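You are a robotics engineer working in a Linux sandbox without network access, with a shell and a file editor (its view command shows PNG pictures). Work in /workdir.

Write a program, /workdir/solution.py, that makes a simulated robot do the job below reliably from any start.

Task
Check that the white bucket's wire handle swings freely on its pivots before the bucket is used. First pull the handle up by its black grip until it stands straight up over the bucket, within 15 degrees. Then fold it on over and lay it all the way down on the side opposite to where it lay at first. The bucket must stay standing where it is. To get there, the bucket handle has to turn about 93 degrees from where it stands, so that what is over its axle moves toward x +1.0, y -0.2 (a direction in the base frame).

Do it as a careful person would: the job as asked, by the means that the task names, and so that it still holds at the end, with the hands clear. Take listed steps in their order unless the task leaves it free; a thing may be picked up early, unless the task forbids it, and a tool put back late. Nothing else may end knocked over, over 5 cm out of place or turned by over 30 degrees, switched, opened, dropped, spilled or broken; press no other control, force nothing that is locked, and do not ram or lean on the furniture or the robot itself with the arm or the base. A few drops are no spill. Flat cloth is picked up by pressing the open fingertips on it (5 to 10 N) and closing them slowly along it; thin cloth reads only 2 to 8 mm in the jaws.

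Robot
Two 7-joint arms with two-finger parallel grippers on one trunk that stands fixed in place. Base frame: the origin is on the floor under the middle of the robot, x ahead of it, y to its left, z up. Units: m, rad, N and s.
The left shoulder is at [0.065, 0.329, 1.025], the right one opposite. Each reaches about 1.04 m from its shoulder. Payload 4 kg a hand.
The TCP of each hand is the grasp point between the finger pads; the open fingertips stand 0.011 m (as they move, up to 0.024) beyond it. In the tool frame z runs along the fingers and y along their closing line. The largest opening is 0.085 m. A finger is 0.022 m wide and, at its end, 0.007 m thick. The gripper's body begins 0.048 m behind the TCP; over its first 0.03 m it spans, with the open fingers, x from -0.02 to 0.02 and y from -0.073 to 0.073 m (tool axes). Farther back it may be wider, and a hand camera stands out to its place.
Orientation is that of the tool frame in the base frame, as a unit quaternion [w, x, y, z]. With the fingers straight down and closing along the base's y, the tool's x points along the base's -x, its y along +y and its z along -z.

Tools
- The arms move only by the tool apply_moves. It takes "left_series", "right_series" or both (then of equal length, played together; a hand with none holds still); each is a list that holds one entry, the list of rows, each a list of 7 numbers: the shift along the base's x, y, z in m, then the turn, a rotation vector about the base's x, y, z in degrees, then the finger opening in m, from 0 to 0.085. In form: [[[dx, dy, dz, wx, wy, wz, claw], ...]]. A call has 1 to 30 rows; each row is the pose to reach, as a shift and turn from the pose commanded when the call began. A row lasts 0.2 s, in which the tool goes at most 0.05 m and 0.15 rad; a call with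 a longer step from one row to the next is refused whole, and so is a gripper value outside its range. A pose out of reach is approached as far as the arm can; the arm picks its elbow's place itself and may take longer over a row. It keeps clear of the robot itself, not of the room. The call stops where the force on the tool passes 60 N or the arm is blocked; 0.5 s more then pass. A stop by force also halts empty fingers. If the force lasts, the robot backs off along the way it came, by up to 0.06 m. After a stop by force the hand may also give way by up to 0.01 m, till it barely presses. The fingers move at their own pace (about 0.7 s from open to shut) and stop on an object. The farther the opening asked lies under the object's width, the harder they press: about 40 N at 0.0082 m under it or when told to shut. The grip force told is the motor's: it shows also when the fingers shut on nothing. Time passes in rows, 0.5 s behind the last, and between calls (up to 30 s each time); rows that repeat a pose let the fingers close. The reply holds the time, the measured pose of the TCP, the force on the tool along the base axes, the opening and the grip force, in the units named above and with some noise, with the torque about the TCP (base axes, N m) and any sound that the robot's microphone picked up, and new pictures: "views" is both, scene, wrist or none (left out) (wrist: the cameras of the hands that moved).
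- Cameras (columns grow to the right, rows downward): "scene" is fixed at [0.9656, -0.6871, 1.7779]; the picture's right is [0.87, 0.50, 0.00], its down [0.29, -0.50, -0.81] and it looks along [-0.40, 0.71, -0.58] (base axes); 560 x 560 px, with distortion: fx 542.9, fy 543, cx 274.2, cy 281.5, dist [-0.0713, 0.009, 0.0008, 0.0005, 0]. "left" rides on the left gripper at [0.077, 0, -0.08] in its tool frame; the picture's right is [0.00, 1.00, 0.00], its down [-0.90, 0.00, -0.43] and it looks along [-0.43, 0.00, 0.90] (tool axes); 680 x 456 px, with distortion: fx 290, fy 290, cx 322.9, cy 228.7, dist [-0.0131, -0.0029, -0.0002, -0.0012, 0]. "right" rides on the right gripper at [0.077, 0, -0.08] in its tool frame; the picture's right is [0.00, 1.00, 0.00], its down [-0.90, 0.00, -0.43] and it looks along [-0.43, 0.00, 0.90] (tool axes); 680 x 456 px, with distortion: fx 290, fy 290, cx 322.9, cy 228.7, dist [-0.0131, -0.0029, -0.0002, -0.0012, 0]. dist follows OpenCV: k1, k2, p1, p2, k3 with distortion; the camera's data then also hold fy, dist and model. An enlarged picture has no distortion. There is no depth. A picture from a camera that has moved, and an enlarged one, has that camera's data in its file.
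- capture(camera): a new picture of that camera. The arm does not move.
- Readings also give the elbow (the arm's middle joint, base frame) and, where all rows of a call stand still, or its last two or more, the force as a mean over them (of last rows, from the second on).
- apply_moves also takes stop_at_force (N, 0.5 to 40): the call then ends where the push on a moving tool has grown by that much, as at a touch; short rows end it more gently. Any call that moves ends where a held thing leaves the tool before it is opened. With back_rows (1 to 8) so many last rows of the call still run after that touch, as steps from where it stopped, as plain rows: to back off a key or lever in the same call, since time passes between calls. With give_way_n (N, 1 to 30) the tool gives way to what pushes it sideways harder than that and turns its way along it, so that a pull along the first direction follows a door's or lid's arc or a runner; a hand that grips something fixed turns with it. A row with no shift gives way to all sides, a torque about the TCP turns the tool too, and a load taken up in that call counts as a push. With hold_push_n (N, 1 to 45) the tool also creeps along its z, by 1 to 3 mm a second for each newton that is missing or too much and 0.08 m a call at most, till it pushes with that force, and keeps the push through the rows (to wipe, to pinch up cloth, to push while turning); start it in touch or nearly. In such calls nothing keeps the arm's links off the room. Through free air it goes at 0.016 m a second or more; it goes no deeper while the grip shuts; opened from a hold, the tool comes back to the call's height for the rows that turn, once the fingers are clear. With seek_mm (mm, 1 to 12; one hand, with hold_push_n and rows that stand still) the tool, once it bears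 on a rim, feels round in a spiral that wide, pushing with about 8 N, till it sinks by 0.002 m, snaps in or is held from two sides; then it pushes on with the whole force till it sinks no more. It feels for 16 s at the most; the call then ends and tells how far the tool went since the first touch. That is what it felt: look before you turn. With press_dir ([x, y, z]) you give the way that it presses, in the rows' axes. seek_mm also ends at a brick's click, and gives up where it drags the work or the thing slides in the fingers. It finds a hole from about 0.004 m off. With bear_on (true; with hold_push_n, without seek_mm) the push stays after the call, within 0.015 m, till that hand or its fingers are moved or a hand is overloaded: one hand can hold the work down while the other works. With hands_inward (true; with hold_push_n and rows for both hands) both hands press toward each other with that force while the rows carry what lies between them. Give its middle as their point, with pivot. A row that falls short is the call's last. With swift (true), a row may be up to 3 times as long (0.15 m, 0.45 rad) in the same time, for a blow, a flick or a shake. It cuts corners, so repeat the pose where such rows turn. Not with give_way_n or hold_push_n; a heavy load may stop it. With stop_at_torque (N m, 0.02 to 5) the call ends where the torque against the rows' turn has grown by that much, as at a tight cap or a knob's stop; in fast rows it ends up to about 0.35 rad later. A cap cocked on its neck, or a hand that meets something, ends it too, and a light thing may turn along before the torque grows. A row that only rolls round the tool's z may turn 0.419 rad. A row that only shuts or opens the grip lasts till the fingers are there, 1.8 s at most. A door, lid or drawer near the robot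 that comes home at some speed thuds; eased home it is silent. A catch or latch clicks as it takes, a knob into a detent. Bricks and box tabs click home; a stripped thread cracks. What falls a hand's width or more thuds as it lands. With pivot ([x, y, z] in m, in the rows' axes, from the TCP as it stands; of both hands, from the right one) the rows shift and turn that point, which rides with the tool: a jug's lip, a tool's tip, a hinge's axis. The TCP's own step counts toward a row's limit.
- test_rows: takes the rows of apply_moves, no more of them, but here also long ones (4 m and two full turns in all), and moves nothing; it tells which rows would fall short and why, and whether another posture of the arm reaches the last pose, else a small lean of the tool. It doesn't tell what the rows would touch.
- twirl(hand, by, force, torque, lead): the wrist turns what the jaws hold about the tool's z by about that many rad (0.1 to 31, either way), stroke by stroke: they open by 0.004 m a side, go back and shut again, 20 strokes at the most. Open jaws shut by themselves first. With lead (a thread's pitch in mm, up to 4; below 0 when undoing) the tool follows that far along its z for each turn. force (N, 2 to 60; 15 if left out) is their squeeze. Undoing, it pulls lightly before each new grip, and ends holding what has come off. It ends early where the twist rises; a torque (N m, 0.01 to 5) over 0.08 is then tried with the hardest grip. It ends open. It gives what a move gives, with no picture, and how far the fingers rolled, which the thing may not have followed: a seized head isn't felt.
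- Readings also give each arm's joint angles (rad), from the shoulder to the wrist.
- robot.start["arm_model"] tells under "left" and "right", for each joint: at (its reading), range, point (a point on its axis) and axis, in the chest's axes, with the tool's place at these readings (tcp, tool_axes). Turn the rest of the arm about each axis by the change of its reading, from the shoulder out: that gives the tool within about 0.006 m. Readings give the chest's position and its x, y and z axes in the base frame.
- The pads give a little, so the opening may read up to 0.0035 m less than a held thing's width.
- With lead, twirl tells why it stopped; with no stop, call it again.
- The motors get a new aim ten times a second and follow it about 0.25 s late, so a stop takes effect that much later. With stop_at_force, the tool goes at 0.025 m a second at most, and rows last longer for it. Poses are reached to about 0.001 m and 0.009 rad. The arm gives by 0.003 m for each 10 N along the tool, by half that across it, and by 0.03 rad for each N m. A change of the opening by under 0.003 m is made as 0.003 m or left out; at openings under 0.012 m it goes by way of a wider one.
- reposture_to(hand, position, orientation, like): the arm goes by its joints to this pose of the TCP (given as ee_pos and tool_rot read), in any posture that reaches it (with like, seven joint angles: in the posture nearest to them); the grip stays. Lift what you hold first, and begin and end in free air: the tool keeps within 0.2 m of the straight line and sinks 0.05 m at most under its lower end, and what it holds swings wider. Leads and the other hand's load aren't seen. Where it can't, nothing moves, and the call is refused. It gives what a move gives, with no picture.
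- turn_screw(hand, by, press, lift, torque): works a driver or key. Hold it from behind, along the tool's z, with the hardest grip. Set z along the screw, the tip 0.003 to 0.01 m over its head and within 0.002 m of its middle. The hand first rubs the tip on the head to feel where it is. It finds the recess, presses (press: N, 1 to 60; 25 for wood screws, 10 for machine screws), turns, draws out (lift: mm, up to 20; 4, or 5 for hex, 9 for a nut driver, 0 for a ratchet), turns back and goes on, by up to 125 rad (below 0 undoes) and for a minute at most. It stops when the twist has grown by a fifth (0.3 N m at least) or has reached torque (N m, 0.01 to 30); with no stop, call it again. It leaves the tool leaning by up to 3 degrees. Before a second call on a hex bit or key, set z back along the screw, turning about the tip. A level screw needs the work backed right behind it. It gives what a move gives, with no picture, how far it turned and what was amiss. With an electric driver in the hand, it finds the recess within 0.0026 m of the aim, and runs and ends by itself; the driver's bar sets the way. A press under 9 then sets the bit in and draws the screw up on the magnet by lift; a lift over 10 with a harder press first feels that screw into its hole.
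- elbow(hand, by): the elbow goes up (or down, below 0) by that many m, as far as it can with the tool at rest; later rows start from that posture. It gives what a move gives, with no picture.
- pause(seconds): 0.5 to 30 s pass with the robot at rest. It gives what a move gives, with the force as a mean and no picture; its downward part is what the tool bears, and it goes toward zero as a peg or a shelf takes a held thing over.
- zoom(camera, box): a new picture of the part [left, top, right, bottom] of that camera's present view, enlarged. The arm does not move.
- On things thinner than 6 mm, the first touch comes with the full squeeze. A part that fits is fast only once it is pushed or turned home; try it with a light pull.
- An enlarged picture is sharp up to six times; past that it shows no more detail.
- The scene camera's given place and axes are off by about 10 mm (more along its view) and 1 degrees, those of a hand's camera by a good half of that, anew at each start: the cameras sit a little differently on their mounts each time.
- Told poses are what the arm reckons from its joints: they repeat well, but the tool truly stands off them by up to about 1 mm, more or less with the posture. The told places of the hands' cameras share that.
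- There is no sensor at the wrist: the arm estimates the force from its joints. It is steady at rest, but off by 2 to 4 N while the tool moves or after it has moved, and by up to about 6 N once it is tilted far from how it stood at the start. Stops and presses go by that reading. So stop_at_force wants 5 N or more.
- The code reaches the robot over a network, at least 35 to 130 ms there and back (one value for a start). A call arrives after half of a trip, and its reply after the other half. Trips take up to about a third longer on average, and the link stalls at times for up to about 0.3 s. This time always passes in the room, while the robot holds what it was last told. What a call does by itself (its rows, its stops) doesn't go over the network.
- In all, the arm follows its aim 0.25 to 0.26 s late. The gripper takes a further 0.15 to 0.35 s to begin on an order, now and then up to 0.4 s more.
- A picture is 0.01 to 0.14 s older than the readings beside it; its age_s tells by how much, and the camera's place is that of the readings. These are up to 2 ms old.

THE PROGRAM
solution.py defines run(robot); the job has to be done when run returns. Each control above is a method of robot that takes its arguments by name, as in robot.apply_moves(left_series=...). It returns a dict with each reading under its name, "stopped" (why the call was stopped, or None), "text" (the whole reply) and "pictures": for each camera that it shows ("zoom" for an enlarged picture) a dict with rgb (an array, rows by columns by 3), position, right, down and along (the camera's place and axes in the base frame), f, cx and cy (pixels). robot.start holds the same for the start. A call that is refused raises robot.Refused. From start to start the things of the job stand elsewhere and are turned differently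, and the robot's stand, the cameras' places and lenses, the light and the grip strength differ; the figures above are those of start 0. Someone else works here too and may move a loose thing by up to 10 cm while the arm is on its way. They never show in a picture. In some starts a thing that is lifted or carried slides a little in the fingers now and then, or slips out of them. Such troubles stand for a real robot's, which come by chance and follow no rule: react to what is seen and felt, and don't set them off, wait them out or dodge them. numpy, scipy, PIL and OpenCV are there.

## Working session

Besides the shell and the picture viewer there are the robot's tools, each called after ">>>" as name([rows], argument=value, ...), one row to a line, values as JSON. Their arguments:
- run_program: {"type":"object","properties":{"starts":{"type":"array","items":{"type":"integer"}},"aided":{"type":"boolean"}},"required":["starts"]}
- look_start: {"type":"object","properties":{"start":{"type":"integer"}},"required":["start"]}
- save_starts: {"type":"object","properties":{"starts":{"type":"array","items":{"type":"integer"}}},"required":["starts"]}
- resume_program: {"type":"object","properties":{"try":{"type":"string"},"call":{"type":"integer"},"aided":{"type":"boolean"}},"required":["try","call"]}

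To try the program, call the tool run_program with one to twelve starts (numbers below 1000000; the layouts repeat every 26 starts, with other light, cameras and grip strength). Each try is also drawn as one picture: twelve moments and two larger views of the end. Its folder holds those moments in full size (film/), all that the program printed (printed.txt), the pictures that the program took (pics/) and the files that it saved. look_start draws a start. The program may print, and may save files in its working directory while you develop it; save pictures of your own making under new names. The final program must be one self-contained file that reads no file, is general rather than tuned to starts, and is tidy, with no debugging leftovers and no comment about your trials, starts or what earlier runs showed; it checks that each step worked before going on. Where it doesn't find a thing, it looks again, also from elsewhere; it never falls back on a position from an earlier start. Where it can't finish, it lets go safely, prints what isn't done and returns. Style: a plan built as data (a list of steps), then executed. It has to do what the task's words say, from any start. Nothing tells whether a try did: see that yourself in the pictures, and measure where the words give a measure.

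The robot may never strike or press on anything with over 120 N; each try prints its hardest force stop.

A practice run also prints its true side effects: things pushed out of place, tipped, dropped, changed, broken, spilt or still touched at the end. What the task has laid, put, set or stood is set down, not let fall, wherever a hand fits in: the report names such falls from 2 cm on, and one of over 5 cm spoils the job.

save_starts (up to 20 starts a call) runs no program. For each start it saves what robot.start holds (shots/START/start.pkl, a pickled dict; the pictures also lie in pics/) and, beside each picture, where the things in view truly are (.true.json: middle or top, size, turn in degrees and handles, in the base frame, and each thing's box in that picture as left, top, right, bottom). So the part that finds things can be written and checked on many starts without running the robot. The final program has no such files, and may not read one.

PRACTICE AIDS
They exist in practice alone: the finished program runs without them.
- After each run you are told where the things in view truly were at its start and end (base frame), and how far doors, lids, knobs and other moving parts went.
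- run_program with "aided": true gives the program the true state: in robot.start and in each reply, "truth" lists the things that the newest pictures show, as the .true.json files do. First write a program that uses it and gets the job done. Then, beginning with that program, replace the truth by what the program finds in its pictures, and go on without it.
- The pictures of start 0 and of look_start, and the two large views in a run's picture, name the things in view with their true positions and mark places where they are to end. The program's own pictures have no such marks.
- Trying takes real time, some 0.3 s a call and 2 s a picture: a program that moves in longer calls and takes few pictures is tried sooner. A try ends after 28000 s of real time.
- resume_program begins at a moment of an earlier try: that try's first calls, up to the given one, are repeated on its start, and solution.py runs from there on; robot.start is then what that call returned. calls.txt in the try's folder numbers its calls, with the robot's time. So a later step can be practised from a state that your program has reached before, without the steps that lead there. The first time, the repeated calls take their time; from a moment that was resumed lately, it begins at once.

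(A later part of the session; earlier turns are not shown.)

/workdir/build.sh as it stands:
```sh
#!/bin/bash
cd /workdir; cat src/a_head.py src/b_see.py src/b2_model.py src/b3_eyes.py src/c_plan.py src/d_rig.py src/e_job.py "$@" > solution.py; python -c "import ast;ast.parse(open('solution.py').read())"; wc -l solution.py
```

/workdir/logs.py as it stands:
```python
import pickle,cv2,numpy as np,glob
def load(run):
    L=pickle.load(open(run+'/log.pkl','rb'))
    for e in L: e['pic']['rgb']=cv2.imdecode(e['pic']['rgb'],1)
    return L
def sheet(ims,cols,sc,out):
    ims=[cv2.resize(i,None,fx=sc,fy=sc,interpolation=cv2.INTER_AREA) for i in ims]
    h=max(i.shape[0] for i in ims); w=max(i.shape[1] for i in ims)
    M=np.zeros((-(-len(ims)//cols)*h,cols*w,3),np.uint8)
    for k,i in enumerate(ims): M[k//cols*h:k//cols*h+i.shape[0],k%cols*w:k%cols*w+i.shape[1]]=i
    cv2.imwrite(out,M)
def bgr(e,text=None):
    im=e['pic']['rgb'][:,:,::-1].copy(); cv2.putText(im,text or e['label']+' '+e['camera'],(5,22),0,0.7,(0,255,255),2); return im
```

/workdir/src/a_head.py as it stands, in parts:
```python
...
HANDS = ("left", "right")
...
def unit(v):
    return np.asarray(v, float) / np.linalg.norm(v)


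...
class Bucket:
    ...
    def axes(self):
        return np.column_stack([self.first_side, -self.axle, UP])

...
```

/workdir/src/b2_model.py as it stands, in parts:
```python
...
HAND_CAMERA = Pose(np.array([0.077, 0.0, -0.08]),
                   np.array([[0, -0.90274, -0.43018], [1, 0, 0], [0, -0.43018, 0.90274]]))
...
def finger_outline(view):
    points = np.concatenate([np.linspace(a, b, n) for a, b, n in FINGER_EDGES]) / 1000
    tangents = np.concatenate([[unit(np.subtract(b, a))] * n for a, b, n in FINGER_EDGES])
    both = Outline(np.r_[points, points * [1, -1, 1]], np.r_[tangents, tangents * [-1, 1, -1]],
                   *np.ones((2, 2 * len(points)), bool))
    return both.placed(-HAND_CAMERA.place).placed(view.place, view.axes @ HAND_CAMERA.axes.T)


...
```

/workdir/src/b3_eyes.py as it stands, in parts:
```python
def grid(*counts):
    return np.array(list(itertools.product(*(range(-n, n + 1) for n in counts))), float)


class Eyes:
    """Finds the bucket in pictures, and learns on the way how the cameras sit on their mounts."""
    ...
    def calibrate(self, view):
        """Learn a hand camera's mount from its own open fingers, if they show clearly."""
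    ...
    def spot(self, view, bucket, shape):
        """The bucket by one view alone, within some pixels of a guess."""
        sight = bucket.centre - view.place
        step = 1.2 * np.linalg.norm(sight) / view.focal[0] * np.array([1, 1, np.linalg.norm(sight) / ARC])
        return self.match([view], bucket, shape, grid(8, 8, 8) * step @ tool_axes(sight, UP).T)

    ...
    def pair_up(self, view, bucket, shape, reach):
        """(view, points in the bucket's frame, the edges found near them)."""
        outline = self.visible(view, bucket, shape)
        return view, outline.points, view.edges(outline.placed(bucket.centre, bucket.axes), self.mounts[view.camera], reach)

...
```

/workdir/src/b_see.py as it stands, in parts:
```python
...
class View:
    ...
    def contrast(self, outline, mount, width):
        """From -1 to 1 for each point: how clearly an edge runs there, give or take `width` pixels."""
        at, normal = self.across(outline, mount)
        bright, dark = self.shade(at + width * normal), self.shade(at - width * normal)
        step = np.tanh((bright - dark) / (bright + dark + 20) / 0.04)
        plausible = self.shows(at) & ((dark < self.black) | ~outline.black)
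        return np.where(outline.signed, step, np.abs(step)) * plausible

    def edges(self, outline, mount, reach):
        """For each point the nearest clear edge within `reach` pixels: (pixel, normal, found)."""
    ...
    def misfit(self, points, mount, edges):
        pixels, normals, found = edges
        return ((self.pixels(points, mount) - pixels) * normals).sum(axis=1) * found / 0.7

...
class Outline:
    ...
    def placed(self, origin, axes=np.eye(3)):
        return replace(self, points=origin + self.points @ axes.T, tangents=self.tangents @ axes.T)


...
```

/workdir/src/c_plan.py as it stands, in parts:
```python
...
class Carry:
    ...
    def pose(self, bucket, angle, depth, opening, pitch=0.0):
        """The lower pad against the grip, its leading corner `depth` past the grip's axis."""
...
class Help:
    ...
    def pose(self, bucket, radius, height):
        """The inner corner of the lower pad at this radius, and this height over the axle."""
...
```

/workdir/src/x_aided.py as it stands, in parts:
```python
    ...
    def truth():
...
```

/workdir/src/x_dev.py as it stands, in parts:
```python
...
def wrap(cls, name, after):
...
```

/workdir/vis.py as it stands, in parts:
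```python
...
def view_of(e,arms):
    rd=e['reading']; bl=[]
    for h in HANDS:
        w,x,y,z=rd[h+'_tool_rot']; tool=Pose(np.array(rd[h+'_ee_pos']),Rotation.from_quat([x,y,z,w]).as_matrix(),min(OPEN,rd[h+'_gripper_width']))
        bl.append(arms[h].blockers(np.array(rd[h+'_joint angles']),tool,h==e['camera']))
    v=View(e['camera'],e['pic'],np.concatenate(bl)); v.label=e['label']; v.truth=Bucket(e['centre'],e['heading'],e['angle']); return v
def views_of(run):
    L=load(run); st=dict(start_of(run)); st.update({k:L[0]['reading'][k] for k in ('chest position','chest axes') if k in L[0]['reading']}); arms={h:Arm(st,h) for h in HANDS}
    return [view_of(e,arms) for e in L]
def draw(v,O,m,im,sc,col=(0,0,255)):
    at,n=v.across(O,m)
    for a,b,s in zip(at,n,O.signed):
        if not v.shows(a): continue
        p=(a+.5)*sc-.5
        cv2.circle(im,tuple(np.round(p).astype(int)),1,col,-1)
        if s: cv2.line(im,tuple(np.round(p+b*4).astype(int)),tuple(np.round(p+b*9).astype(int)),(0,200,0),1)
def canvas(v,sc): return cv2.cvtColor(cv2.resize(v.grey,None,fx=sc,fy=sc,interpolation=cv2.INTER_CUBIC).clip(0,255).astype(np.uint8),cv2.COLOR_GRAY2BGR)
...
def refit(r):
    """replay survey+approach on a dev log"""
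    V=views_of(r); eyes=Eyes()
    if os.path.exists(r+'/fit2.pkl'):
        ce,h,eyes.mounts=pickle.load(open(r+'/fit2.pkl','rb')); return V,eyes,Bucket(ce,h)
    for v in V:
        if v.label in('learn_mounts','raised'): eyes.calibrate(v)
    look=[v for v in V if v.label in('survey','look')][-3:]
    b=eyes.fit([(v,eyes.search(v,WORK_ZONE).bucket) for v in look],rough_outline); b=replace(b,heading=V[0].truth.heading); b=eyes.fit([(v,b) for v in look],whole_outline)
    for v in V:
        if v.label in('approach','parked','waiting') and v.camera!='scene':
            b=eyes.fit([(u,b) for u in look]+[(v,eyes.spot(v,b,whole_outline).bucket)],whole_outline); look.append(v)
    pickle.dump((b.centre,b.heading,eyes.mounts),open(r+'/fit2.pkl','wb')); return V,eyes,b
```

View /workdir/pics/ov.png

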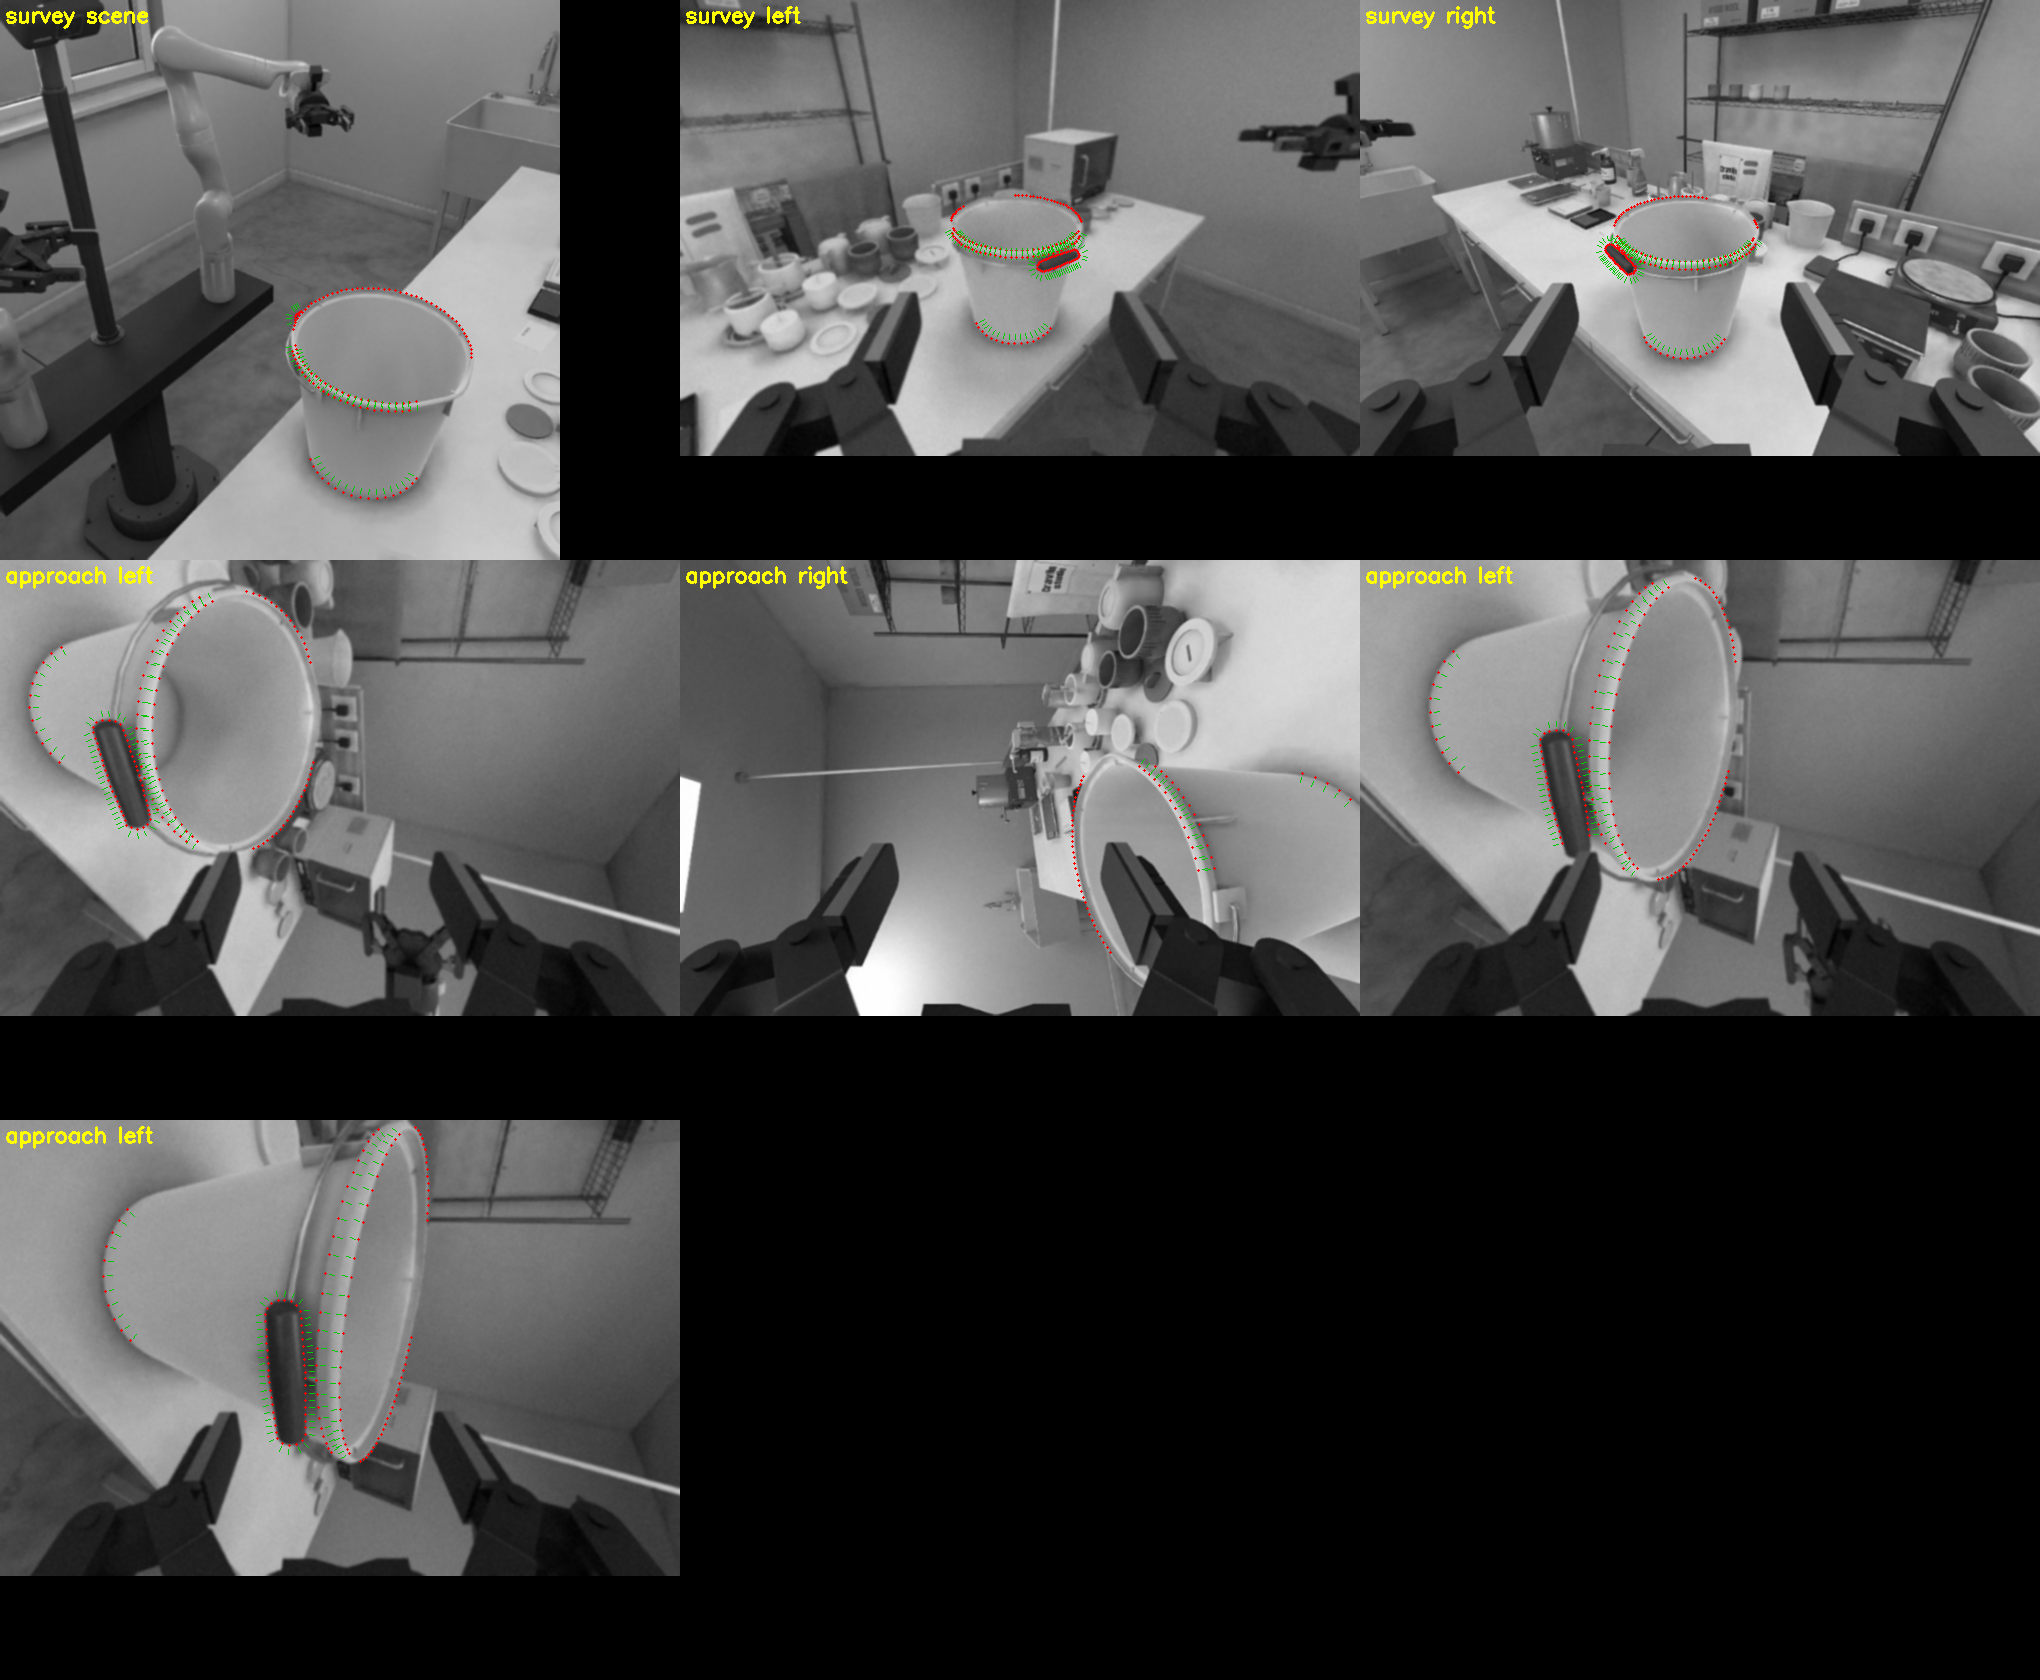

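```bash
cd /workdir && cat > foc.py <<'EOF'
exec(open('vis.py').read())
from multiprocessing import Pool
def one(r):
    V=views_of(r); eyes=Eyes(); T=V[0].truth; out=[]
    for v in V[:2]: eyes.calibrate(v)
    cal=dict(eyes.mounts)
    look=[v for v in V if v.label=='survey'][1:4]+[v for v in V if v.label=='approach'][:4]
    look=[v for v in look if np.linalg.norm(v.truth.centre-T.centre)<1e-3 and v.truth.angle<0]
    for h in HANDS:
        vs=[v for v in look if v.camera==h]
        if len(vs)<4 or h not in eyes.finger_views: continue
        fv=eyes.finger_views[h]; fo=finger_outline(fv); fe=fv.edges(fo,cal[h],2)
        rms0=np.sqrt(np.mean(fv.misfit(fo.points,cal[h],fe)[fe[2]]**2))*0.7
        pairs=[eyes.pair_up(v,eyes.spot(v,T,whole_outline).bucket,whole_outline,2) for v in vs]
        f0=fv.focal.copy()
        def res(x,foc,fing):
            for v in vs+[fv]: v.focal=f0*(1+foc*x[6])
            o=[v.misfit(T.centre+x[7:10]*0+p@T.axes.T,x[:6],e) for v,p,e in pairs]+[x/0.05]
            if fing: o.append(1.5*fv.misfit(fo.points,x[:6],fe))
            return np.concatenate(o)
        x0=np.r_[cal[h],np.zeros(4)]
        a=least_squares(res,x0,loss='soft_l1',x_scale=1e-3,args=(0,0)); c=least_squares(res,x0,loss='soft_l1',x_scale=1e-3,args=(0,1)); b=least_squares(res,x0,loss='soft_l1',x_scale=1e-3,args=(1,1)); d=least_squares(res,x0,loss='soft_l1',x_scale=1e-3,args=(1,0))
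        out.append(f"{r[5:]:14s}{h:6s} f{f0[0]:.0f} cal z {cal[h][2]*1e3:6.1f} rms {rms0:.2f} found {fe[2].mean():.2f}| bucket only z {a.x[2]*1e3:6.1f} cost {a.cost:.0f} +f: z {d.x[2]*1e3:6.1f} f {d.x[6]*100:5.2f}% cost {d.cost:.0f}| both z {c.x[2]*1e3:6.1f} cost {c.cost:.0f} | +f z {b.x[2]*1e3:6.1f} f {b.x[6]*100:5.2f}% cost {b.cost:.0f}")
    return '\n'.join(out)
rs=sorted(glob.glob('runs/020_*')+glob.glob('runs/021_*')+glob.glob('runs/018_*'))
with Pool(os.cpu_count()) as p:
    for o in p.map(one,rs): print(o)
EOF
nproc; OMP_NUM_THREADS=1 python foc.py
```

```text
2
018_start14   left   f290 cal z   -3.3 rms 0.25 found 0.96| bucket only z   -3.0 cost 210 +f: z   -2.2 f -0.43% cost 207| both z   -3.1 cost 293 | +f z   -3.2 f  0.09% cost 293
018_start15   right  f290 cal z    1.0 rms 0.24 found 0.97| bucket only z    1.9 cost 340 +f: z    2.6 f -0.28% cost 338| both z    1.0 cost 484 | +f z    0.7 f  0.28% cost 480
018_start18   left   f290 cal z    9.0 rms 0.44 found 1.00| bucket only z    9.3 cost 190 +f: z    9.1 f  0.06% cost 190| both z    9.2 cost 221 | +f z    9.0 f  0.14% cost 219
018_start19   left   f290 cal z    2.4 rms 0.31 found 0.93| bucket only z    2.3 cost 157 +f: z    2.6 f -0.12% cost 156| both z    2.6 cost 281 | +f z    2.7 f -0.09% cost 280
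018_start20   right  f290 cal z    3.7 rms 0.34 found 0.97| bucket only z    3.8 cost 185 +f: z    4.7 f -0.39% cost 180| both z    3.6 cost 230 | +f z    3.6 f -0.02% cost 230
018_start23   left   f290 cal z    5.3 rms 0.24 found 0.97| bucket only z    6.4 cost 265 +f: z    5.6 f  0.35% cost 262| both z    5.9 cost 456 | +f z    5.0 f  0.55% cost 437
018_start3    left   f290 cal z    2.4 rms 0.37 found 0.99| bucket only z    1.3 cost 162 +f: z    1.9 f -0.34% cost 160| both z    2.6 cost 374 | +f z    3.3 f -0.72% cost 354
018_start7    right  f290 cal z    5.6 rms 0.30 found 0.97| bucket only z    6.3 cost 227 +f: z    7.1 f -0.44% cost 223| both z    6.0 cost 356 | +f z    5.6 f  0.32% cost 351
020_start0    left   f290 cal z   -2.9 rms 0.48 found 1.00| bucket only z   -4.4 cost 278 +f: z   -4.7 f  0.14% cost 278| both z   -3.4 cost 430 | +f z   -2.4 f -0.65% cost 401
020_start14   left   f290 cal z   -3.3 rms 0.25 found 0.96| bucket only z   -2.5 cost 187 +f: z   -1.5 f -0.51% cost 183| both z   -2.9 cost 306 | +f z   -3.1 f  0.22% cost 305
020_start15   right  f290 cal z    1.1 rms 0.24 found 0.97| bucket only z    1.8 cost 392 +f: z    3.6 f -0.76% cost 383| both z    1.0 cost 539 | +f z    0.9 f  0.11% cost 539
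020_start18   left   f290 cal z    9.1 rms 0.37 found 0.97| bucket only z    9.3 cost 183 +f: z    9.2 f  0.05% cost 182| both z    9.3 cost 211 | +f z    9.1 f  0.13% cost 209
020_start19   left   f290 cal z    2.4 rms 0.26 found 0.93| bucket only z    2.2 cost 155 +f: z    2.5 f -0.09% cost 155| both z    2.6 cost 293 | +f z    2.8 f -0.14% cost 292
020_start2    right  f290 cal z    2.8 rms 0.20 found 0.97| bucket only z    2.8 cost 203 +f: z    3.9 f -0.46% cost 198| both z    2.8 cost 386 | +f z    3.0 f -0.19% cost 383
020_start3    left   f290 cal z    2.4 rms 0.41 found 1.00| bucket only z    1.4 cost 189 +f: z    1.9 f -0.24% cost 187| both z    2.6 cost 433 | +f z    3.2 f -0.63% cost 419
020_start4    right  f290 cal z  -10.5 rms 0.15 found 0.97| bucket only z   -9.7 cost 178 +f: z   -8.7 f -0.45% cost 174| both z  -10.5 cost 366 | +f z  -10.5 f  0.05% cost 366
021_start11   left   f290 cal z    0.0 rms 0.17 found 0.97| bucket only z   -1.1 cost 325 +f: z    0.7 f -0.74% cost 314| both z   -0.4 cost 412 | +f z    0.7 f -0.75% cost 377
021_start12   left   f290 cal z    5.8 rms 0.69 found 0.82| bucket only z    6.5 cost 243 +f: z    6.6 f -0.02% cost 243| both z    6.1 cost 304 | +f z    5.3 f  0.45% cost 291
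021_start16   right  f290 cal z    4.0 rms 0.33 found 0.96| bucket only z    3.7 cost 291 +f: z    4.4 f -0.27% cost 289| both z    3.7 cost 300 | +f z    3.7 f -0.03% cost 300
021_start21   right  f290 cal z    5.7 rms 0.17 found 0.99| bucket only z    6.1 cost 286 +f: z    7.4 f -0.56% cost 280| both z    5.7 cost 350 | +f z    5.6 f  0.13% cost 349
021_start22   left   f290 cal z   -8.8 rms 0.15 found 0.96| bucket only z   -8.7 cost 381 +f: z   -5.7 f -1.16% cost 356| both z   -9.1 cost 531 | +f z   -8.7 f -0.24% cost 528
021_start24   left   f290 cal z   -6.7 rms 0.48 found 0.96| bucket only z   -8.1 cost 275 +f: z   -9.3 f  0.49% cost 270| both z   -7.2 cost 370 | +f z   -6.7 f -0.36% cost 363
021_start25   left   f290 cal z    9.5 rms 0.26 found 0.95| bucket only z    9.4 cost 233 +f: z    9.6 f -0.06% cost 233| both z    9.5 cost 265 | +f z    9.6 f -0.12% cost 263

021_start6    left   f290 cal z   -0.8 rms 0.25 found 0.99| bucket only z   -1.0 cost 122 +f: z   -1.3 f  0.15% cost 122| both z   -0.9 cost 158 | +f z   -0.8 f -0.03% cost 158
021_start8    left   f290 cal z  -14.0 rms 0.34 found 1.00| bucket only z  -19.7 cost 215 +f: z  -20.3 f  0.27% cost 213| both z  -18.6 cost 732 | +f z  -11.7 f -2.84% cost 519
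021_start9    left   f290 cal z   -7.9 rms 0.35 found 0.96| bucket only z   -7.6 cost 205 +f: z   -7.9 f  0.15% cost 204| both z   -7.8 cost 261 | +f z   -8.3 f  0.30% cost 254
```

```bash
cd /workdir && cat > fin.py <<'EOF'
exec(open('vis.py').read())
V=views_of('runs/'+sys.argv[1]); eyes=Eyes(); v=V[int(sys.argv[2])]; eyes.calibrate(v); L=load('runs/'+sys.argv[1]); e=L[int(sys.argv[2])]
print({k:x for k,x in e['pic'].items() if k!='rgb'}, e['reading'][v.camera+'_gripper_width'])
outline=finger_outline(v)
for z in np.arange(-27,-5,1.5):
    sh=grid(16,16,0)*0.001+[0,0,z/1000]
    s=v.contrast(outline.placed(-(sh@v.axes.T)[:,None]),np.zeros(6),2).mean(axis=1); m=np.r_[sh[s.argmax()],0,0,0]
    for reach in (4,2):
        ed=v.edges(outline,m,reach); r=least_squares(lambda m: np.r_[v.misfit(outline.points,m,ed),m/np.repeat([0.008,0.006],3)],m,loss='soft_l1',x_scale=1e-3); m=r.x
    print(z,round(s.max(),2),m*1000,round(r.cost,1),ed[2].mean())
im=canvas(v,3); draw(v,outline,eyes.mounts[v.camera],im,3); cv2.imwrite('pics/ov.png',im[750:,200:1900])
EOF
python fin.py 021_start8 0
```

```text
{'position': array([0.28, 0.34, 1.31]), 'right': array([-0.,  1.,  0.]), 'down': array([ 0.9 , -0.  ,  0.43]), 'along': array([ 0.43,  0.  , -0.9 ]), 'f': 290.0, 'cx': 322.9, 'cy': 228.7, 'fy': 290.0, 'dist': array([-0.01, -0.  , -0.  , -0.  ,  0.  ]), 'model': 'radial', 'age_s': 0.13} 0.0851
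-27.0 0.6 [ -2.91 -12.03 -24.68 -26.51   0.3  -11.43] 37.3 0.5789473684210527
-25.5 0.6 [ -2.79  -9.39 -27.11  -7.62   5.68  -0.36] 14.2 0.5131578947368421
-24.0 0.62 [ -2.34 -10.72 -24.92  -7.5    0.19  -2.03] 12.2 0.5657894736842105
-22.5 0.58 [ -2.54 -13.97 -18.79 -57.5   -5.46   0.04] 30.8 0.5526315789473685
-21.0 0.59 [ -3.01 -12.52 -18.14 -47.87  -4.45  -1.35] 49.7 0.6447368421052632
-19.5 0.57 [ -5.89  -2.16 -20.75  -6.06  -1.09  -5.56] 17.2 0.6447368421052632
-18.0 0.58 [ -5.35  -4.63 -16.26  -8.76   0.68   4.68] 12.5 0.6447368421052632
-16.5 0.7 [ -5.31  -5.34 -13.99  -4.74  -1.32   1.53] 9.7 1.0
-15.0 0.93 [ -5.32  -5.33 -14.    -4.64  -1.21   1.47] 9.9 1.0
-13.5 0.94 [ -5.34  -5.31 -14.    -4.46  -1.12   1.45] 9.5 1.0
-12.0 0.83 [ -5.28  -8.82 -11.91 -34.55  -1.49   1.48] 24.4 0.881578947368421
-10.5 0.73 [ -5.32  -8.66 -11.98 -33.15  -1.22   1.38] 31.0 0.9078947368421053
-9.0 0.67 [-6.32 -6.71 -9.04  4.34  1.36 -7.56] 32.6 0.7368421052631579
-7.5 0.55 [-5.52 -8.99 -7.   -9.69  0.6   2.04] 38.7 0.7763157894736842
-6.0 0.54 [-6.09 -8.88 -5.44  0.88  4.09 -0.04] 41.1 0.7894736842105263
```

View /workdir/pics/ov.png

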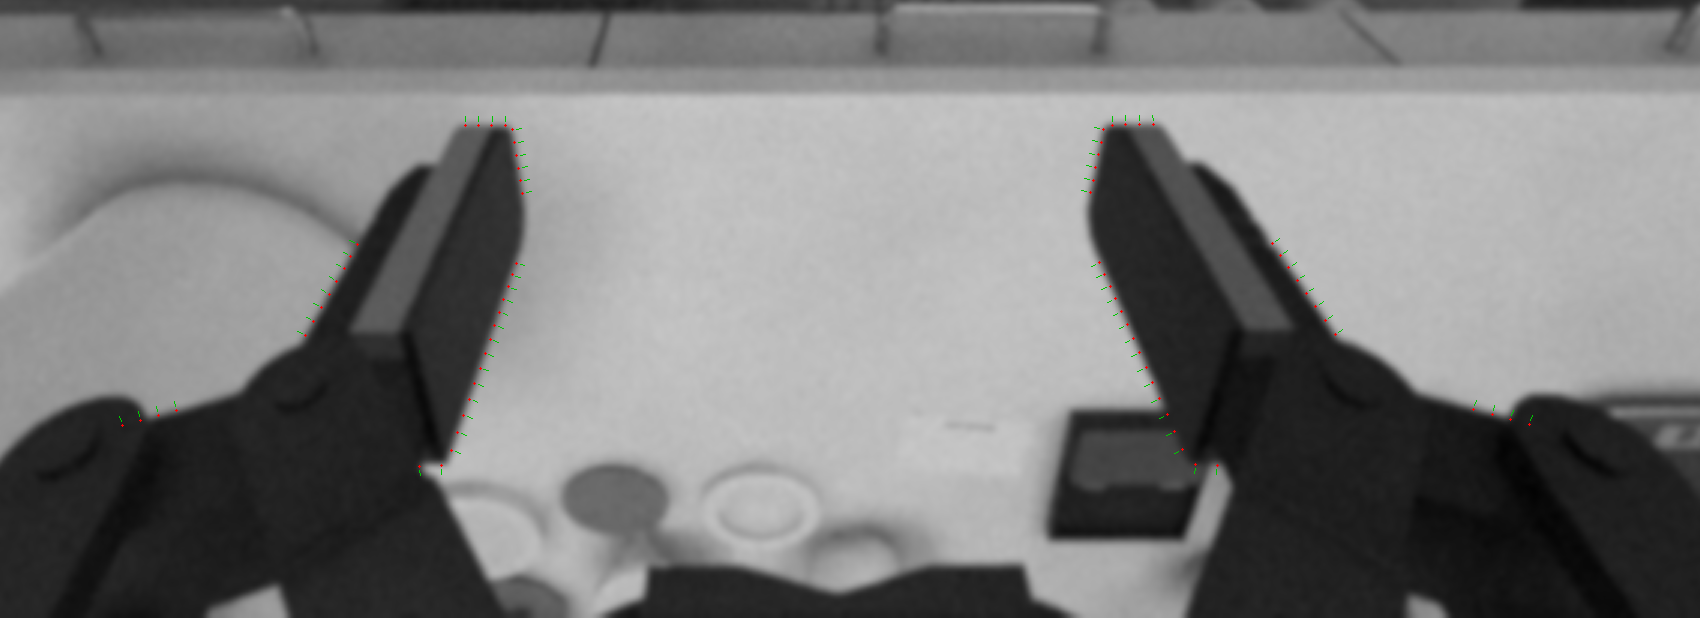

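```bash
cd /workdir && cat > perview.py <<'EOF'
exec(open('vis.py').read())
for r in sys.argv[1:]:
  V=views_of('runs/'+r); eyes=Eyes(); T=V[0].truth; L=load('runs/'+r)
  for v in V[:2]: eyes.calibrate(v)
  print(r,T.centre,{k:m*1000 for k,m in eyes.mounts.items()})
  for v,e in list(zip(V,L))[3:10]:
    if v.camera=='scene': continue
    m=eyes.mounts[v.camera]; b=eyes.spot(v,T,whole_outline).bucket
    for reach in (3,2,2):
        _,p,ed=eyes.pair_up(v,b,whole_outline,reach)
        x=least_squares(lambda x: v.misfit(b.centre+x+p@b.axes.T,m,ed),np.zeros(3),loss='soft_l1',x_scale=1e-3); b=replace(b,centre=b.centre+x.x)
    d=b.centre-T.centre; s=unit(T.centre-v.place)
    # fingers in this view
    fo=finger_outline(v); fe=v.edges(fo,m,3); y=least_squares(lambda y: v.misfit(fo.points,m+np.r_[y,0,0,0],fe),np.zeros(3),loss='soft_l1',x_scale=1e-3).x
    print('  ',v.label,v.camera,'age',e['pic']['age_s'],'dist %.3f'%np.linalg.norm(T.centre-v.place),'err',d*1000,'along %.1f'%(d@s*1000),'cam',d@v.axes*1000,'cost %.0f n %d'%(x.cost,len(p)),'fing',y*1000, np.array(e['reading'][v.camera+'_joint angles']))
EOF
python perview.py 021_start8 020_start0 021_start25; cat shots/8/pics/000_scene.true.json | head -60
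```

```text
021_start8 [ 0.75 -0.04  1.15] {'scene': array([0., 0., 0., 0., 0., 0.]), 'left': array([ -5.27,  -5.32, -14.  ,  -4.53,  -1.52,   1.62]), 'right': array([ 1.59,  0.79, -4.56,  0.19, -0.23,  1.83])}
   survey left age 0.117 dist 0.613 err [ 4.16 -2.63 -2.59] along 5.4 cam [-0.97  0.15  5.47] cost 57 n 165 fing [-0.01  0.06 -0.02] [-0.38 -0.2   0.48  2.06  1.69 -1.57 -1.26]
   survey right age 0.109 dist 0.571 err [-0.91  2.58 -1.07] along 1.3 cam [-2.56  0.49  1.36] cost 35 n 164 fing [-0.02  0.1  -0.01] [-0.32 -0.25  0.5   2.07  1.71 -1.46 -1.3 ]
   approach left age 0.132 dist 0.340 err [ 3.76 -2.71 -2.78] along 5.3 cam [-0.63 -0.6   5.33] cost 22 n 148 fing [-0.01  0.03 -0.1 ] [-0.14  0.55 -1.72  1.36 -1.54 -1.38  0.39]
   approach right age 0.119 dist 0.426 err [-1.97 -0.55  1.75] along -1.3 cam [-1.43  1.9  -1.26] cost 12 n 63 fing [-0.01  0.04 -0.06] [-0.6   0.65 -0.55  0.86 -0.98  1.11 -0.23]
   approach left age 0.14 dist 0.288 err [ 3.67 -3.22 -2.96] along 5.6 cam [-0.77 -0.17  5.66] cost 29 n 142 fing [-0.   -0.01 -0.01] [-0.16  0.62 -1.67  1.63 -1.42 -1.33  0.13]
   approach left age 0.121 dist 0.264 err [ 4.13 -2.79 -3.16] along 5.6 cam [-0.8  -0.82  5.79] cost 24 n 152 fing [ 0.01  0.06 -0.14] [-0.13  0.67 -1.59  1.78 -1.32 -1.31 -0.04]
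020_start0 [0.77 0.01 1.15] {'scene': array([0., 0., 0., 0., 0., 0.]), 'left': array([ 4.32, -3.83, -2.89,  9.34,  3.  , -2.29]), 'right': array([-2.09, -5.88, -3.01, -4.61, 14.62,  8.96])}
   survey left age 0.024 dist 0.593 err [ 1.99 -0.02 -0.58] along 1.6 cam [-1.34 -0.16  1.58] cost 36 n 166 fing [ 0.06  0.01 -0.02] [-0.53 -0.17  0.37  2.12  1.68 -1.6  -1.18]
   survey right age 0.047 dist 0.600 err [-3.64  1.56 -1.57] along -0.9 cam [-3.6   2.16 -0.74] cost 59 n 165 fing [-0.04  0.2  -0.21] [-0.53 -0.18  0.37  2.12  1.69 -1.58 -1.19]
   approach left age 0.02 dist 0.345 err [-0.28 -0.58 -1.27] along 0.9 cam [-1.2   0.38  0.67] cost 34 n 147 fing [0.06 0.04 0.01] [-0.34  0.53 -1.76  1.4  -1.62 -1.26  0.46]
   approach right age 0.024 dist 0.429 err [ -1.22  19.02 -14.2 ] along 23.6 cam [11.59  4.83 20.18] cost 13 n 66 fing [ 0.    0.14 -0.23] [-0.5   0.66 -0.52  0.84 -0.97  1.03 -0.27]
   approach left age 0.03 dist 0.296 err [ 1.98 -1.19 -3.6 ] along 3.7 cam [-2.27 -0.91  3.51] cost 57 n 145 fing [ 0.08 -0.02 -0.02] [-0.38  0.57 -1.7   1.68 -1.5  -1.16  0.19]
   approach left age 0.032 dist 0.274 err [-0.28 -0.49 -1.29] along 0.4 cam [-1.23  0.31  0.62] cost 25 n 147 fing [ 0.09  0.01 -0.05] [-0.34  0.6  -1.61  1.83 -1.37 -1.13  0.  ]
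021_start25 [0.78 0.01 1.15] {'scene': array([0., 0., 0., 0., 0., 0.]), 'left': array([ 0.62,  0.01,  9.48,  1.87,  4.98, -2.53]), 'right': array([  7.49,   0.7 ,   3.92, -11.28,  -3.18,   2.18])}
   survey left age 0.042 dist 0.618 err [0.27 1.78 0.65] along -1.1 cam [-1.51 -0.12 -1.16] cost 42 n 165 fing [ 0.08  0.02 -0.04] [-0.3  -0.26  0.5   2.01  1.71 -1.48 -1.35]
   survey right age 0.029 dist 0.627 err [ 1.98 -0.13  0.08] along 1.2 cam [ 1.45 -0.68  1.17] cost 43 n 166 fing [-0.03  0.02 -0.02] [-0.33 -0.23  0.49  2.    1.7  -1.54 -1.34]
   approach left age 0.032 dist 0.347 err [ 0.58  0.78 -0.2 ] along 0.2 cam [-0.02 -0.99 -0.03] cost 39 n 144 fing [ 0.07 -0.01  0.01] [-0.41  0.48 -1.7   1.4  -1.73 -1.12  0.52]
   approach right age 0.036 dist 0.429 err [ 1.74  0.43 -1.92] along 1.3 cam [ 1.64 -1.68  1.17] cost 9 n 48 fing [ 0.01 -0.02 -0.04] [-0.5   0.64 -0.51  0.88 -0.99  0.99 -0.25]
   approach left age 0.049 dist 0.296 err [ 0.11 -0.1  -0.22] along 0.2 cam [-0.14 -0.04  0.22] cost 45 n 132 fing [ 0.06 -0.04  0.05] [-0.44  0.51 -1.63  1.68 -1.56 -1.    0.23]
   approach left age 0.052 dist 0.275 err [ 0.52  0.78 -0.  ] along 0.0 cam [ 0.13 -0.92 -0.14] cost 21 n 139 fing [ 0.06 -0.03  0.06] [-0.4   0.55 -1.55  1.83 -1.4  -0.97  0.02]
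{"time_s": 0.0, "things": [{"name": "bucket handle", "centre": [0.619, -0.01, 1.138], "handles": [[0.606, -0.007, 1.137]], "moves": "turns", "axis": [-0.23, -0.97, 0.0], "pivot": [0.748, -0.04, 1.145], "now": 93.0, "shut_open": [93.0, -93.0], "box": [286, 310, 315, 393]}, {"name": "bucket", "centre": [0.748, -0.04, 1.032], "size": [0.28, 0.276, 0.265], "yaw": -103.0, "tilt": 0, "foot_top_z": [0.9, 1.165], "box": [291, 288, 472, 497]}]}
```

```bash
cd /workdir && cat > told.py <<'EOF'
exec(open('vis.py').read())
np.set_printoptions(precision=4)
for n in sorted(os.listdir('shots'),key=int):
    s=pickle.load(open(f'shots/{n}/start.pkl','rb')); o=[]
    for h in HANDS:
        w,x,y,z=s[h+'_tool_rot']; R=Rotation.from_quat([x,y,z,w]).as_matrix(); p=s['pictures'][h]
        A=R.T@np.column_stack([p[k] for k in ('right','down','along')])
        o.append(f"{np.round(1000*(R.T@(np.array(p['position'])-s[h+'_ee_pos'])-HAND_CAMERA.place),1)} rot {np.round(1000*Rotation.from_matrix(HAND_CAMERA.axes.T@A).as_rotvec(),1)} f {p['f']:.1f} {p['rgb'].shape[:2]} c {p['cx']:.1f} {p['cy']:.1f}")
    print(n,*o)
EOF
python told.py
```

```text
0 [-0.2 -0.9  0.2] rot [0.1 0.5 0.4] f 290.0 (456, 680) c 322.9 228.7 [-1.2 -0.7 -0.7] rot [ 0.3 -0.6  0.2] f 290.0 (456, 680) c 322.9 228.7
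1 [ 0.1 -0.5  0.2] rot [-1.6  0.1  0.5] f 290.0 (456, 680) c 322.9 228.7 [-0.3 -1.1 -0.6] rot [-0.4  1.2  1.1] f 290.0 (456, 680) c 322.9 228.7
2 [-0.6 -0.8  0. ] rot [-0.8  0.5  0.4] f 290.0 (456, 680) c 322.9 228.7 [-1.5 -0.4 -0.9] rot [-0.5 -0.3 -0.6] f 290.0 (456, 680) c 322.9 228.7
3 [-1.1 -0.7  0.3] rot [-0.3 -1.4  1.3] f 290.0 (456, 680) c 322.9 228.7 [-1.5  0.2 -0.7] rot [-0.8 -1.5  0.3] f 290.0 (456, 680) c 322.9 228.7
4 [ 0.2 -0.8  0.6] rot [-0.7 -0.8 -1.2] f 290.0 (456, 680) c 322.9 228.7 [-0.9 -1.1 -0.6] rot [ 1.   0.7 -0.1] f 290.0 (456, 680) c 322.9 228.7
5 [-0.9  0.4  0.1] rot [-0.7 -0.6  0.9] f 290.0 (456, 680) c 322.9 228.7 [-0.6  0.7 -0.6] rot [-1.6 -1.2 -0. ] f 290.0 (456, 680) c 322.9 228.7
6 [ 0.5 -0.6  0.3] rot [-0.1  1.3  0.3] f 290.0 (456, 680) c 322.9 228.7 [-0.2 -1.2 -0.5] rot [-0.3  2.   0.6] f 290.0 (456, 680) c 322.9 228.7
7 [0.1 0.6 0.2] rot [ 0.2  0.3 -1.1] f 290.0 (456, 680) c 322.9 228.7 [ 0.8  0.4 -0.5] rot [ 0.3 -0.7 -0.4] f 290.0 (456, 680) c 322.9 228.7
8 [-2.8  1.   6.3] rot [-0.6  1.   0.4] f 290.0 (456, 680) c 322.9 228.7 [ 0.9  0.7 -0.5] rot [0.6 1.5 0.2] f 290.0 (456, 680) c 322.9 228.7
9 [-0.6  0.4  0.3] rot [-0.3  0.7 -0.7] f 290.0 (456, 680) c 322.9 228.7 [ 0.   1.5 -0.8] rot [-0.6  0.8 -1.1] f 290.0 (456, 680) c 322.9 228.7
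10 [0.8 0.3 0.2] rot [ 1.1  1.2 -1.9] f 290.0 (456, 680) c 322.9 228.7 [ 0.7 -0.3 -0.4] rot [ 2.3  1.1 -1.5] f 290.0 (456, 680) c 322.9 228.7
11 [-0.9 -0.   0. ] rot [-0.  -1.6  1.4] f 290.0 (456, 680) c 322.9 228.7 [-1.4  0.5 -0.4] rot [ 0.3 -0.8  1.9] f 290.0 (456, 680) c 322.9 228.7
12 [0.2 1.1 0.4] rot [-0.9  1.   2.5] f 290.0 (456, 680) c 322.9 228.7 [ 1.   0.8 -0.5] rot [-0.7  2.4  3.3] f 290.0 (456, 680) c 322.9 228.7
13 [-0.6  0.4  0.3] rot [-2.   0.2  0.6] f 290.0 (456, 680) c 322.9 228.7 [-0.2  1.3 -0.4] rot [-1.6 -0.7  0.3] f 290.0 (456, 680) c 322.9 228.7
14 [0.2 0.8 0.1] rot [0.8 0.  0.3] f 290.0 (456, 680) c 322.9 228.7 [ 1.4  0.5 -0.5] rot [-0.  -0.4  0.1] f 290.0 (456, 680) c 322.9 228.7
15 [ 0.6 -0.3  0.3] rot [ 0.1 -0.9 -0.6] f 290.0 (456, 680) c 322.9 228.7 [-0.7 -1.1 -0.5] rot [ 0.4 -0.1 -0.7] f 290.0 (456, 680) c 322.9 228.7
16 [ 0.2 -0.4 -0.1] rot [-0.8  0.3 -1.2] f 290.0 (456, 680) c 322.9 228.7 [-0.5 -1.  -0.1] rot [-0.9  0.5 -1.1] f 290.0 (456, 680) c 322.9 228.7
17 [-0.5  0.9 -0. ] rot [-0.9  0.9  1. ] f 290.0 (456, 680) c 322.9 228.7 [ 0.   1.7 -0.9] rot [ 0.7 -0.2 -0.1] f 290.0 (456, 680) c 322.9 228.7
18 [ 0.  -0.8  0.5] rot [-0.1  0.6 -0.2] f 290.0 (456, 680) c 322.9 228.7 [ 0.1 -1.1 -0.2] rot [ 0.8  0.5 -1.4] f 290.0 (456, 680) c 322.9 228.7
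19 [-1.   0.2  0.1] rot [0.7 0.6 1. ] f 290.0 (456, 680) c 322.9 228.7 [-0.7  1.6 -0.5] rot [1.2 0.1 0.1] f 290.0 (456, 680) c 322.9 228.7
20 [-0.6  0.5  0.3] rot [-0.5 -1.7  0.9] f 290.0 (456, 680) c 322.9 228.7 [-0.1  1.1 -0.3] rot [ 0.7 -1.6  1.6] f 290.0 (456, 680) c 322.9 228.7
21 [ 0.6  0.6 -0.1] rot [0.7 0.8 0.7] f 290.0 (456, 680) c 322.9 228.7 [ 0.8 -0.2 -1. ] rot [1.9 0.3 1. ] f 290.0 (456, 680) c 322.9 228.7
22 [-0.5 -0.8  0.2] rot [-0.7 -1.3  1.5] f 290.0 (456, 680) c 322.9 228.7 [-1.1 -0.9 -0.3] rot [-1.2 -0.4  0.8] f 290.0 (456, 680) c 322.9 228.7
23 [0.3 0.7 0.2] rot [-0.6  1.2  2.5] f 290.0 (456, 680) c 322.9 228.7 [ 1.1  0.1 -0.6] rot [-0.2  0.3 -0.3] f 290.0 (456, 680) c 322.9 228.7
24 [0.1 0.9 0.7] rot [-1.3 -0.6  0.2] f 290.0 (456, 680) c 322.9 228.7 [ 0.7  1.  -0.7] rot [-0.2 -1.1 -1. ] f 290.0 (456, 680) c 322.9 228.7
25 [-0.4 -0.6  0.3] rot [0.1 0.7 1. ] f 290.0 (456, 680) c 322.9 228.7 [-0.9 -0.5 -0.5] rot [ 0.5  0.5 -1. ] f 290.0 (456, 680) c 322.9 228.7
```

```bash
cd /workdir && cat > told2.py <<'EOF'
exec(open('vis.py').read())
np.set_printoptions(precision=4)
for r in sys.argv[1:]:
    L=load('runs/'+r); print(r)
    for h in HANDS:
      for e in [e for e in L if e['camera']==h][:9]:
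        s=e['reading']; p=e['pic']
        w,x,y,z=s[h+'_tool_rot']; R=Rotation.from_quat([x,y,z,w]).as_matrix()
        A=R.T@np.column_stack([p[k] for k in ('right','down','along')]); d=np.array(p['position'])-s[h+'_ee_pos']-R@HAND_CAMERA.place
        print('  ',h,e['label'][:8],np.round(1000*R.T@d,1),'base',np.round(1000*d,1),'rot',np.round(1000*Rotation.from_matrix(HAND_CAMERA.axes.T@A).as_rotvec(),1))
EOF
python told2.py 021_start8 020_start3; grep -n "def capture" -A8 src/x_dev.py | head -5
```

```text
021_start8
   left learn_mo [-2.9  0.8  6.3] base [ 3.   0.7 -6.2] rot [1.1 2.6 1.1]
   left survey [-3.2 -0.7  5.7] base [ 4.5 -3.4 -3.3] rot [-2.6 -1.7  0.3]
   left approach [-2.1 -0.5  5.7] base [ 4.3 -3.2 -3. ] rot [ 1.5 -0.9 -0.9]
   left approach [-2.4 -0.2  5.9] base [ 4.6 -3.6 -2.8] rot [ 1.  -2.3 -1. ]
   left approach [-2.  -0.2  6.3] base [ 5.  -3.3 -3. ] rot [ 0.6 -1.7 -1. ]
   left take_gri [-2.2 -0.1  5.5] base [ 4.9 -3.4 -0.2] rot [-0.2 -0.2  0.8]
   left take_gri [-2.2 -0.1  5.5] base [ 4.9 -3.4 -0.2] rot [-0.3 -0.1  1. ]
   left survey [-3.2 -1.   5.5] base [ 3.3 -2.3 -5. ] rot [-3.7 -0.2 -0.4]
   left survey [-3.2 -0.4  5.6] base [ 3.3 -4.2 -3.8] rot [-1.1  0.3  1. ]
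   right learn_mo [ 0.7  1.1 -0.5] base [-0.7  1.1  0.5] rot [2.  1.3 0.3]
   right survey [ 0.3 -1.5 -0.1] base [-1.   1.1  0.3] rot [ 0.6 -2.3  0. ]
   right approach [-1.5 -0.8 -0.3] base [-1.3  0.9  0.8] rot [-0.6 -0.7  1.3]
   right take_gri [-1.4 -0.8 -0.3] base [-1.2  0.8  0.8] rot [-0.6 -0.7  1.3]
   right take_gri [-1.4 -0.8 -0.3] base [-1.2  0.8  0.8] rot [-0.6 -0.7  1.3]
   right survey [ 0.8 -1.2  0.2] base [-0.7  1.1  0.7] rot [-0.1 -1.8  0.6]
   right survey [ 0.5 -1.3  0.7] base [-0.7  1.3  0.4] rot [-0.6 -2.3 -0.4]
   right survey [ 0.6 -1.6 -0.2] base [-1.2  1.1  0.6] rot [ 0.4 -2.   0.3]
   right survey [ 0.8 -1.3 -0.5] base [-1.   0.9  0.9] rot [ 0.6 -1.7  0.8]
020_start3
   left learn_mo [-0.9 -0.8  0.4] base [ 0.9 -0.8 -0.3] rot [-0.8 -1.4  1.4]
   left survey [ 0.3 -0.   0.9] base [ 0.7 -0.6  0.2] rot [ 0.5  1.4 -0.3]
   left approach [0.3 0.5 1. ] base [ 0.8 -0.9  0.1] rot [ 0.2 -0.1  0.5]
   left approach [ 0.4 -0.   0.9] base [ 0.7 -0.6 -0.4] rot [-0.2  0.5  1.1]
   left approach [0.1 0.3 0.8] base [ 0.5 -0.7 -0. ] rot [0.2 0.7 0.3]
   left take_gri [ 0.4 -0.1  0.8] base [ 0.6 -0.6 -0.1] rot [0.6 1.2 1.3]
   left stand_up [0.1 0.4 1.2] base [ 0.6 -1.1 -0.1] rot [-0.4  2.2  1.3]
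   left hand_ove [0.4 0.5 0.9] base [ 0.8 -0.7  0. ] rot [-0.5  1.1  0.5]
   left hand_ove [0.4 0.5 0.9] base [ 0.8 -0.7  0. ] rot [-0.5  1.5  0.6]
   right learn_mo [-1.9 -0.1 -0.6] base [ 1.9 -0.1  0.6] rot [ 0.4 -2.   0.2]
   right survey [0.8 1.3 1. ] base [1.6 0.1 0.8] rot [-0.6  2.6 -1.4]
   right approach [ 1.1 -1.   0.6] base [1.3 0.  0.9] rot [ 1.   0.5 -1. ]
   right take_gri [ 1.1 -1.   0.6] base [1.3 0.  0.9] rot [ 1.   0.4 -1. ]
   right stand_up [ 1.1 -0.9  0.6] base [ 1.3 -0.1  0.8] rot [ 1.2  0.5 -1.1]
   right hand_ove [ 1.2 -1.1  0.5] base [ 1.4 -0.1  1. ] rot [ 0.3  2.3 -1.5]
   right hand_ove [ 0.9 -0.9  1. ] base [1.4 0.4 0.7] rot [ 0.9  1.4 -1.3]
   right lay_down [ 1.1 -0.6  1.3] base [1.8 0.5 0.4] rot [ 0.3 -0.5 -0.3]
27:    def capture(self, camera):
28-        got = self.robot.capture(camera=camera)
29-        self.note(got)
30-        p = dict(got["pictures"][camera]); p["rgb"] = cv2.imencode(".png", p["rgb"])[1]
31-        b = DEV.get("truth", Bucket(np.zeros(3), 0))
```

```bash
cd /workdir && cat > src/z2.py <<'EOF'


def _after_view(rig, v, camera):
    if camera in HANDS:
        a = rig.aim[camera]
        cam = v.place - v.axes @ HAND_CAMERA.axes.T @ HAND_CAMERA.place
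        print("  ", camera, "read-aim", np.round(1000 * (rig.pose(camera).place - a.place), 1), "cam-aim", np.round(1000 * (cam - a.place), 1),
              "rot cam-aim", np.round(1000 * Rotation.from_matrix(v.axes @ HAND_CAMERA.axes.T @ a.axes.T).as_rotvec(), 1))
wrap(Rig, "view", _after_view)
EOF
./build.sh src/x_dev.py src/z2.py
```

```text
1044 solution.py
```

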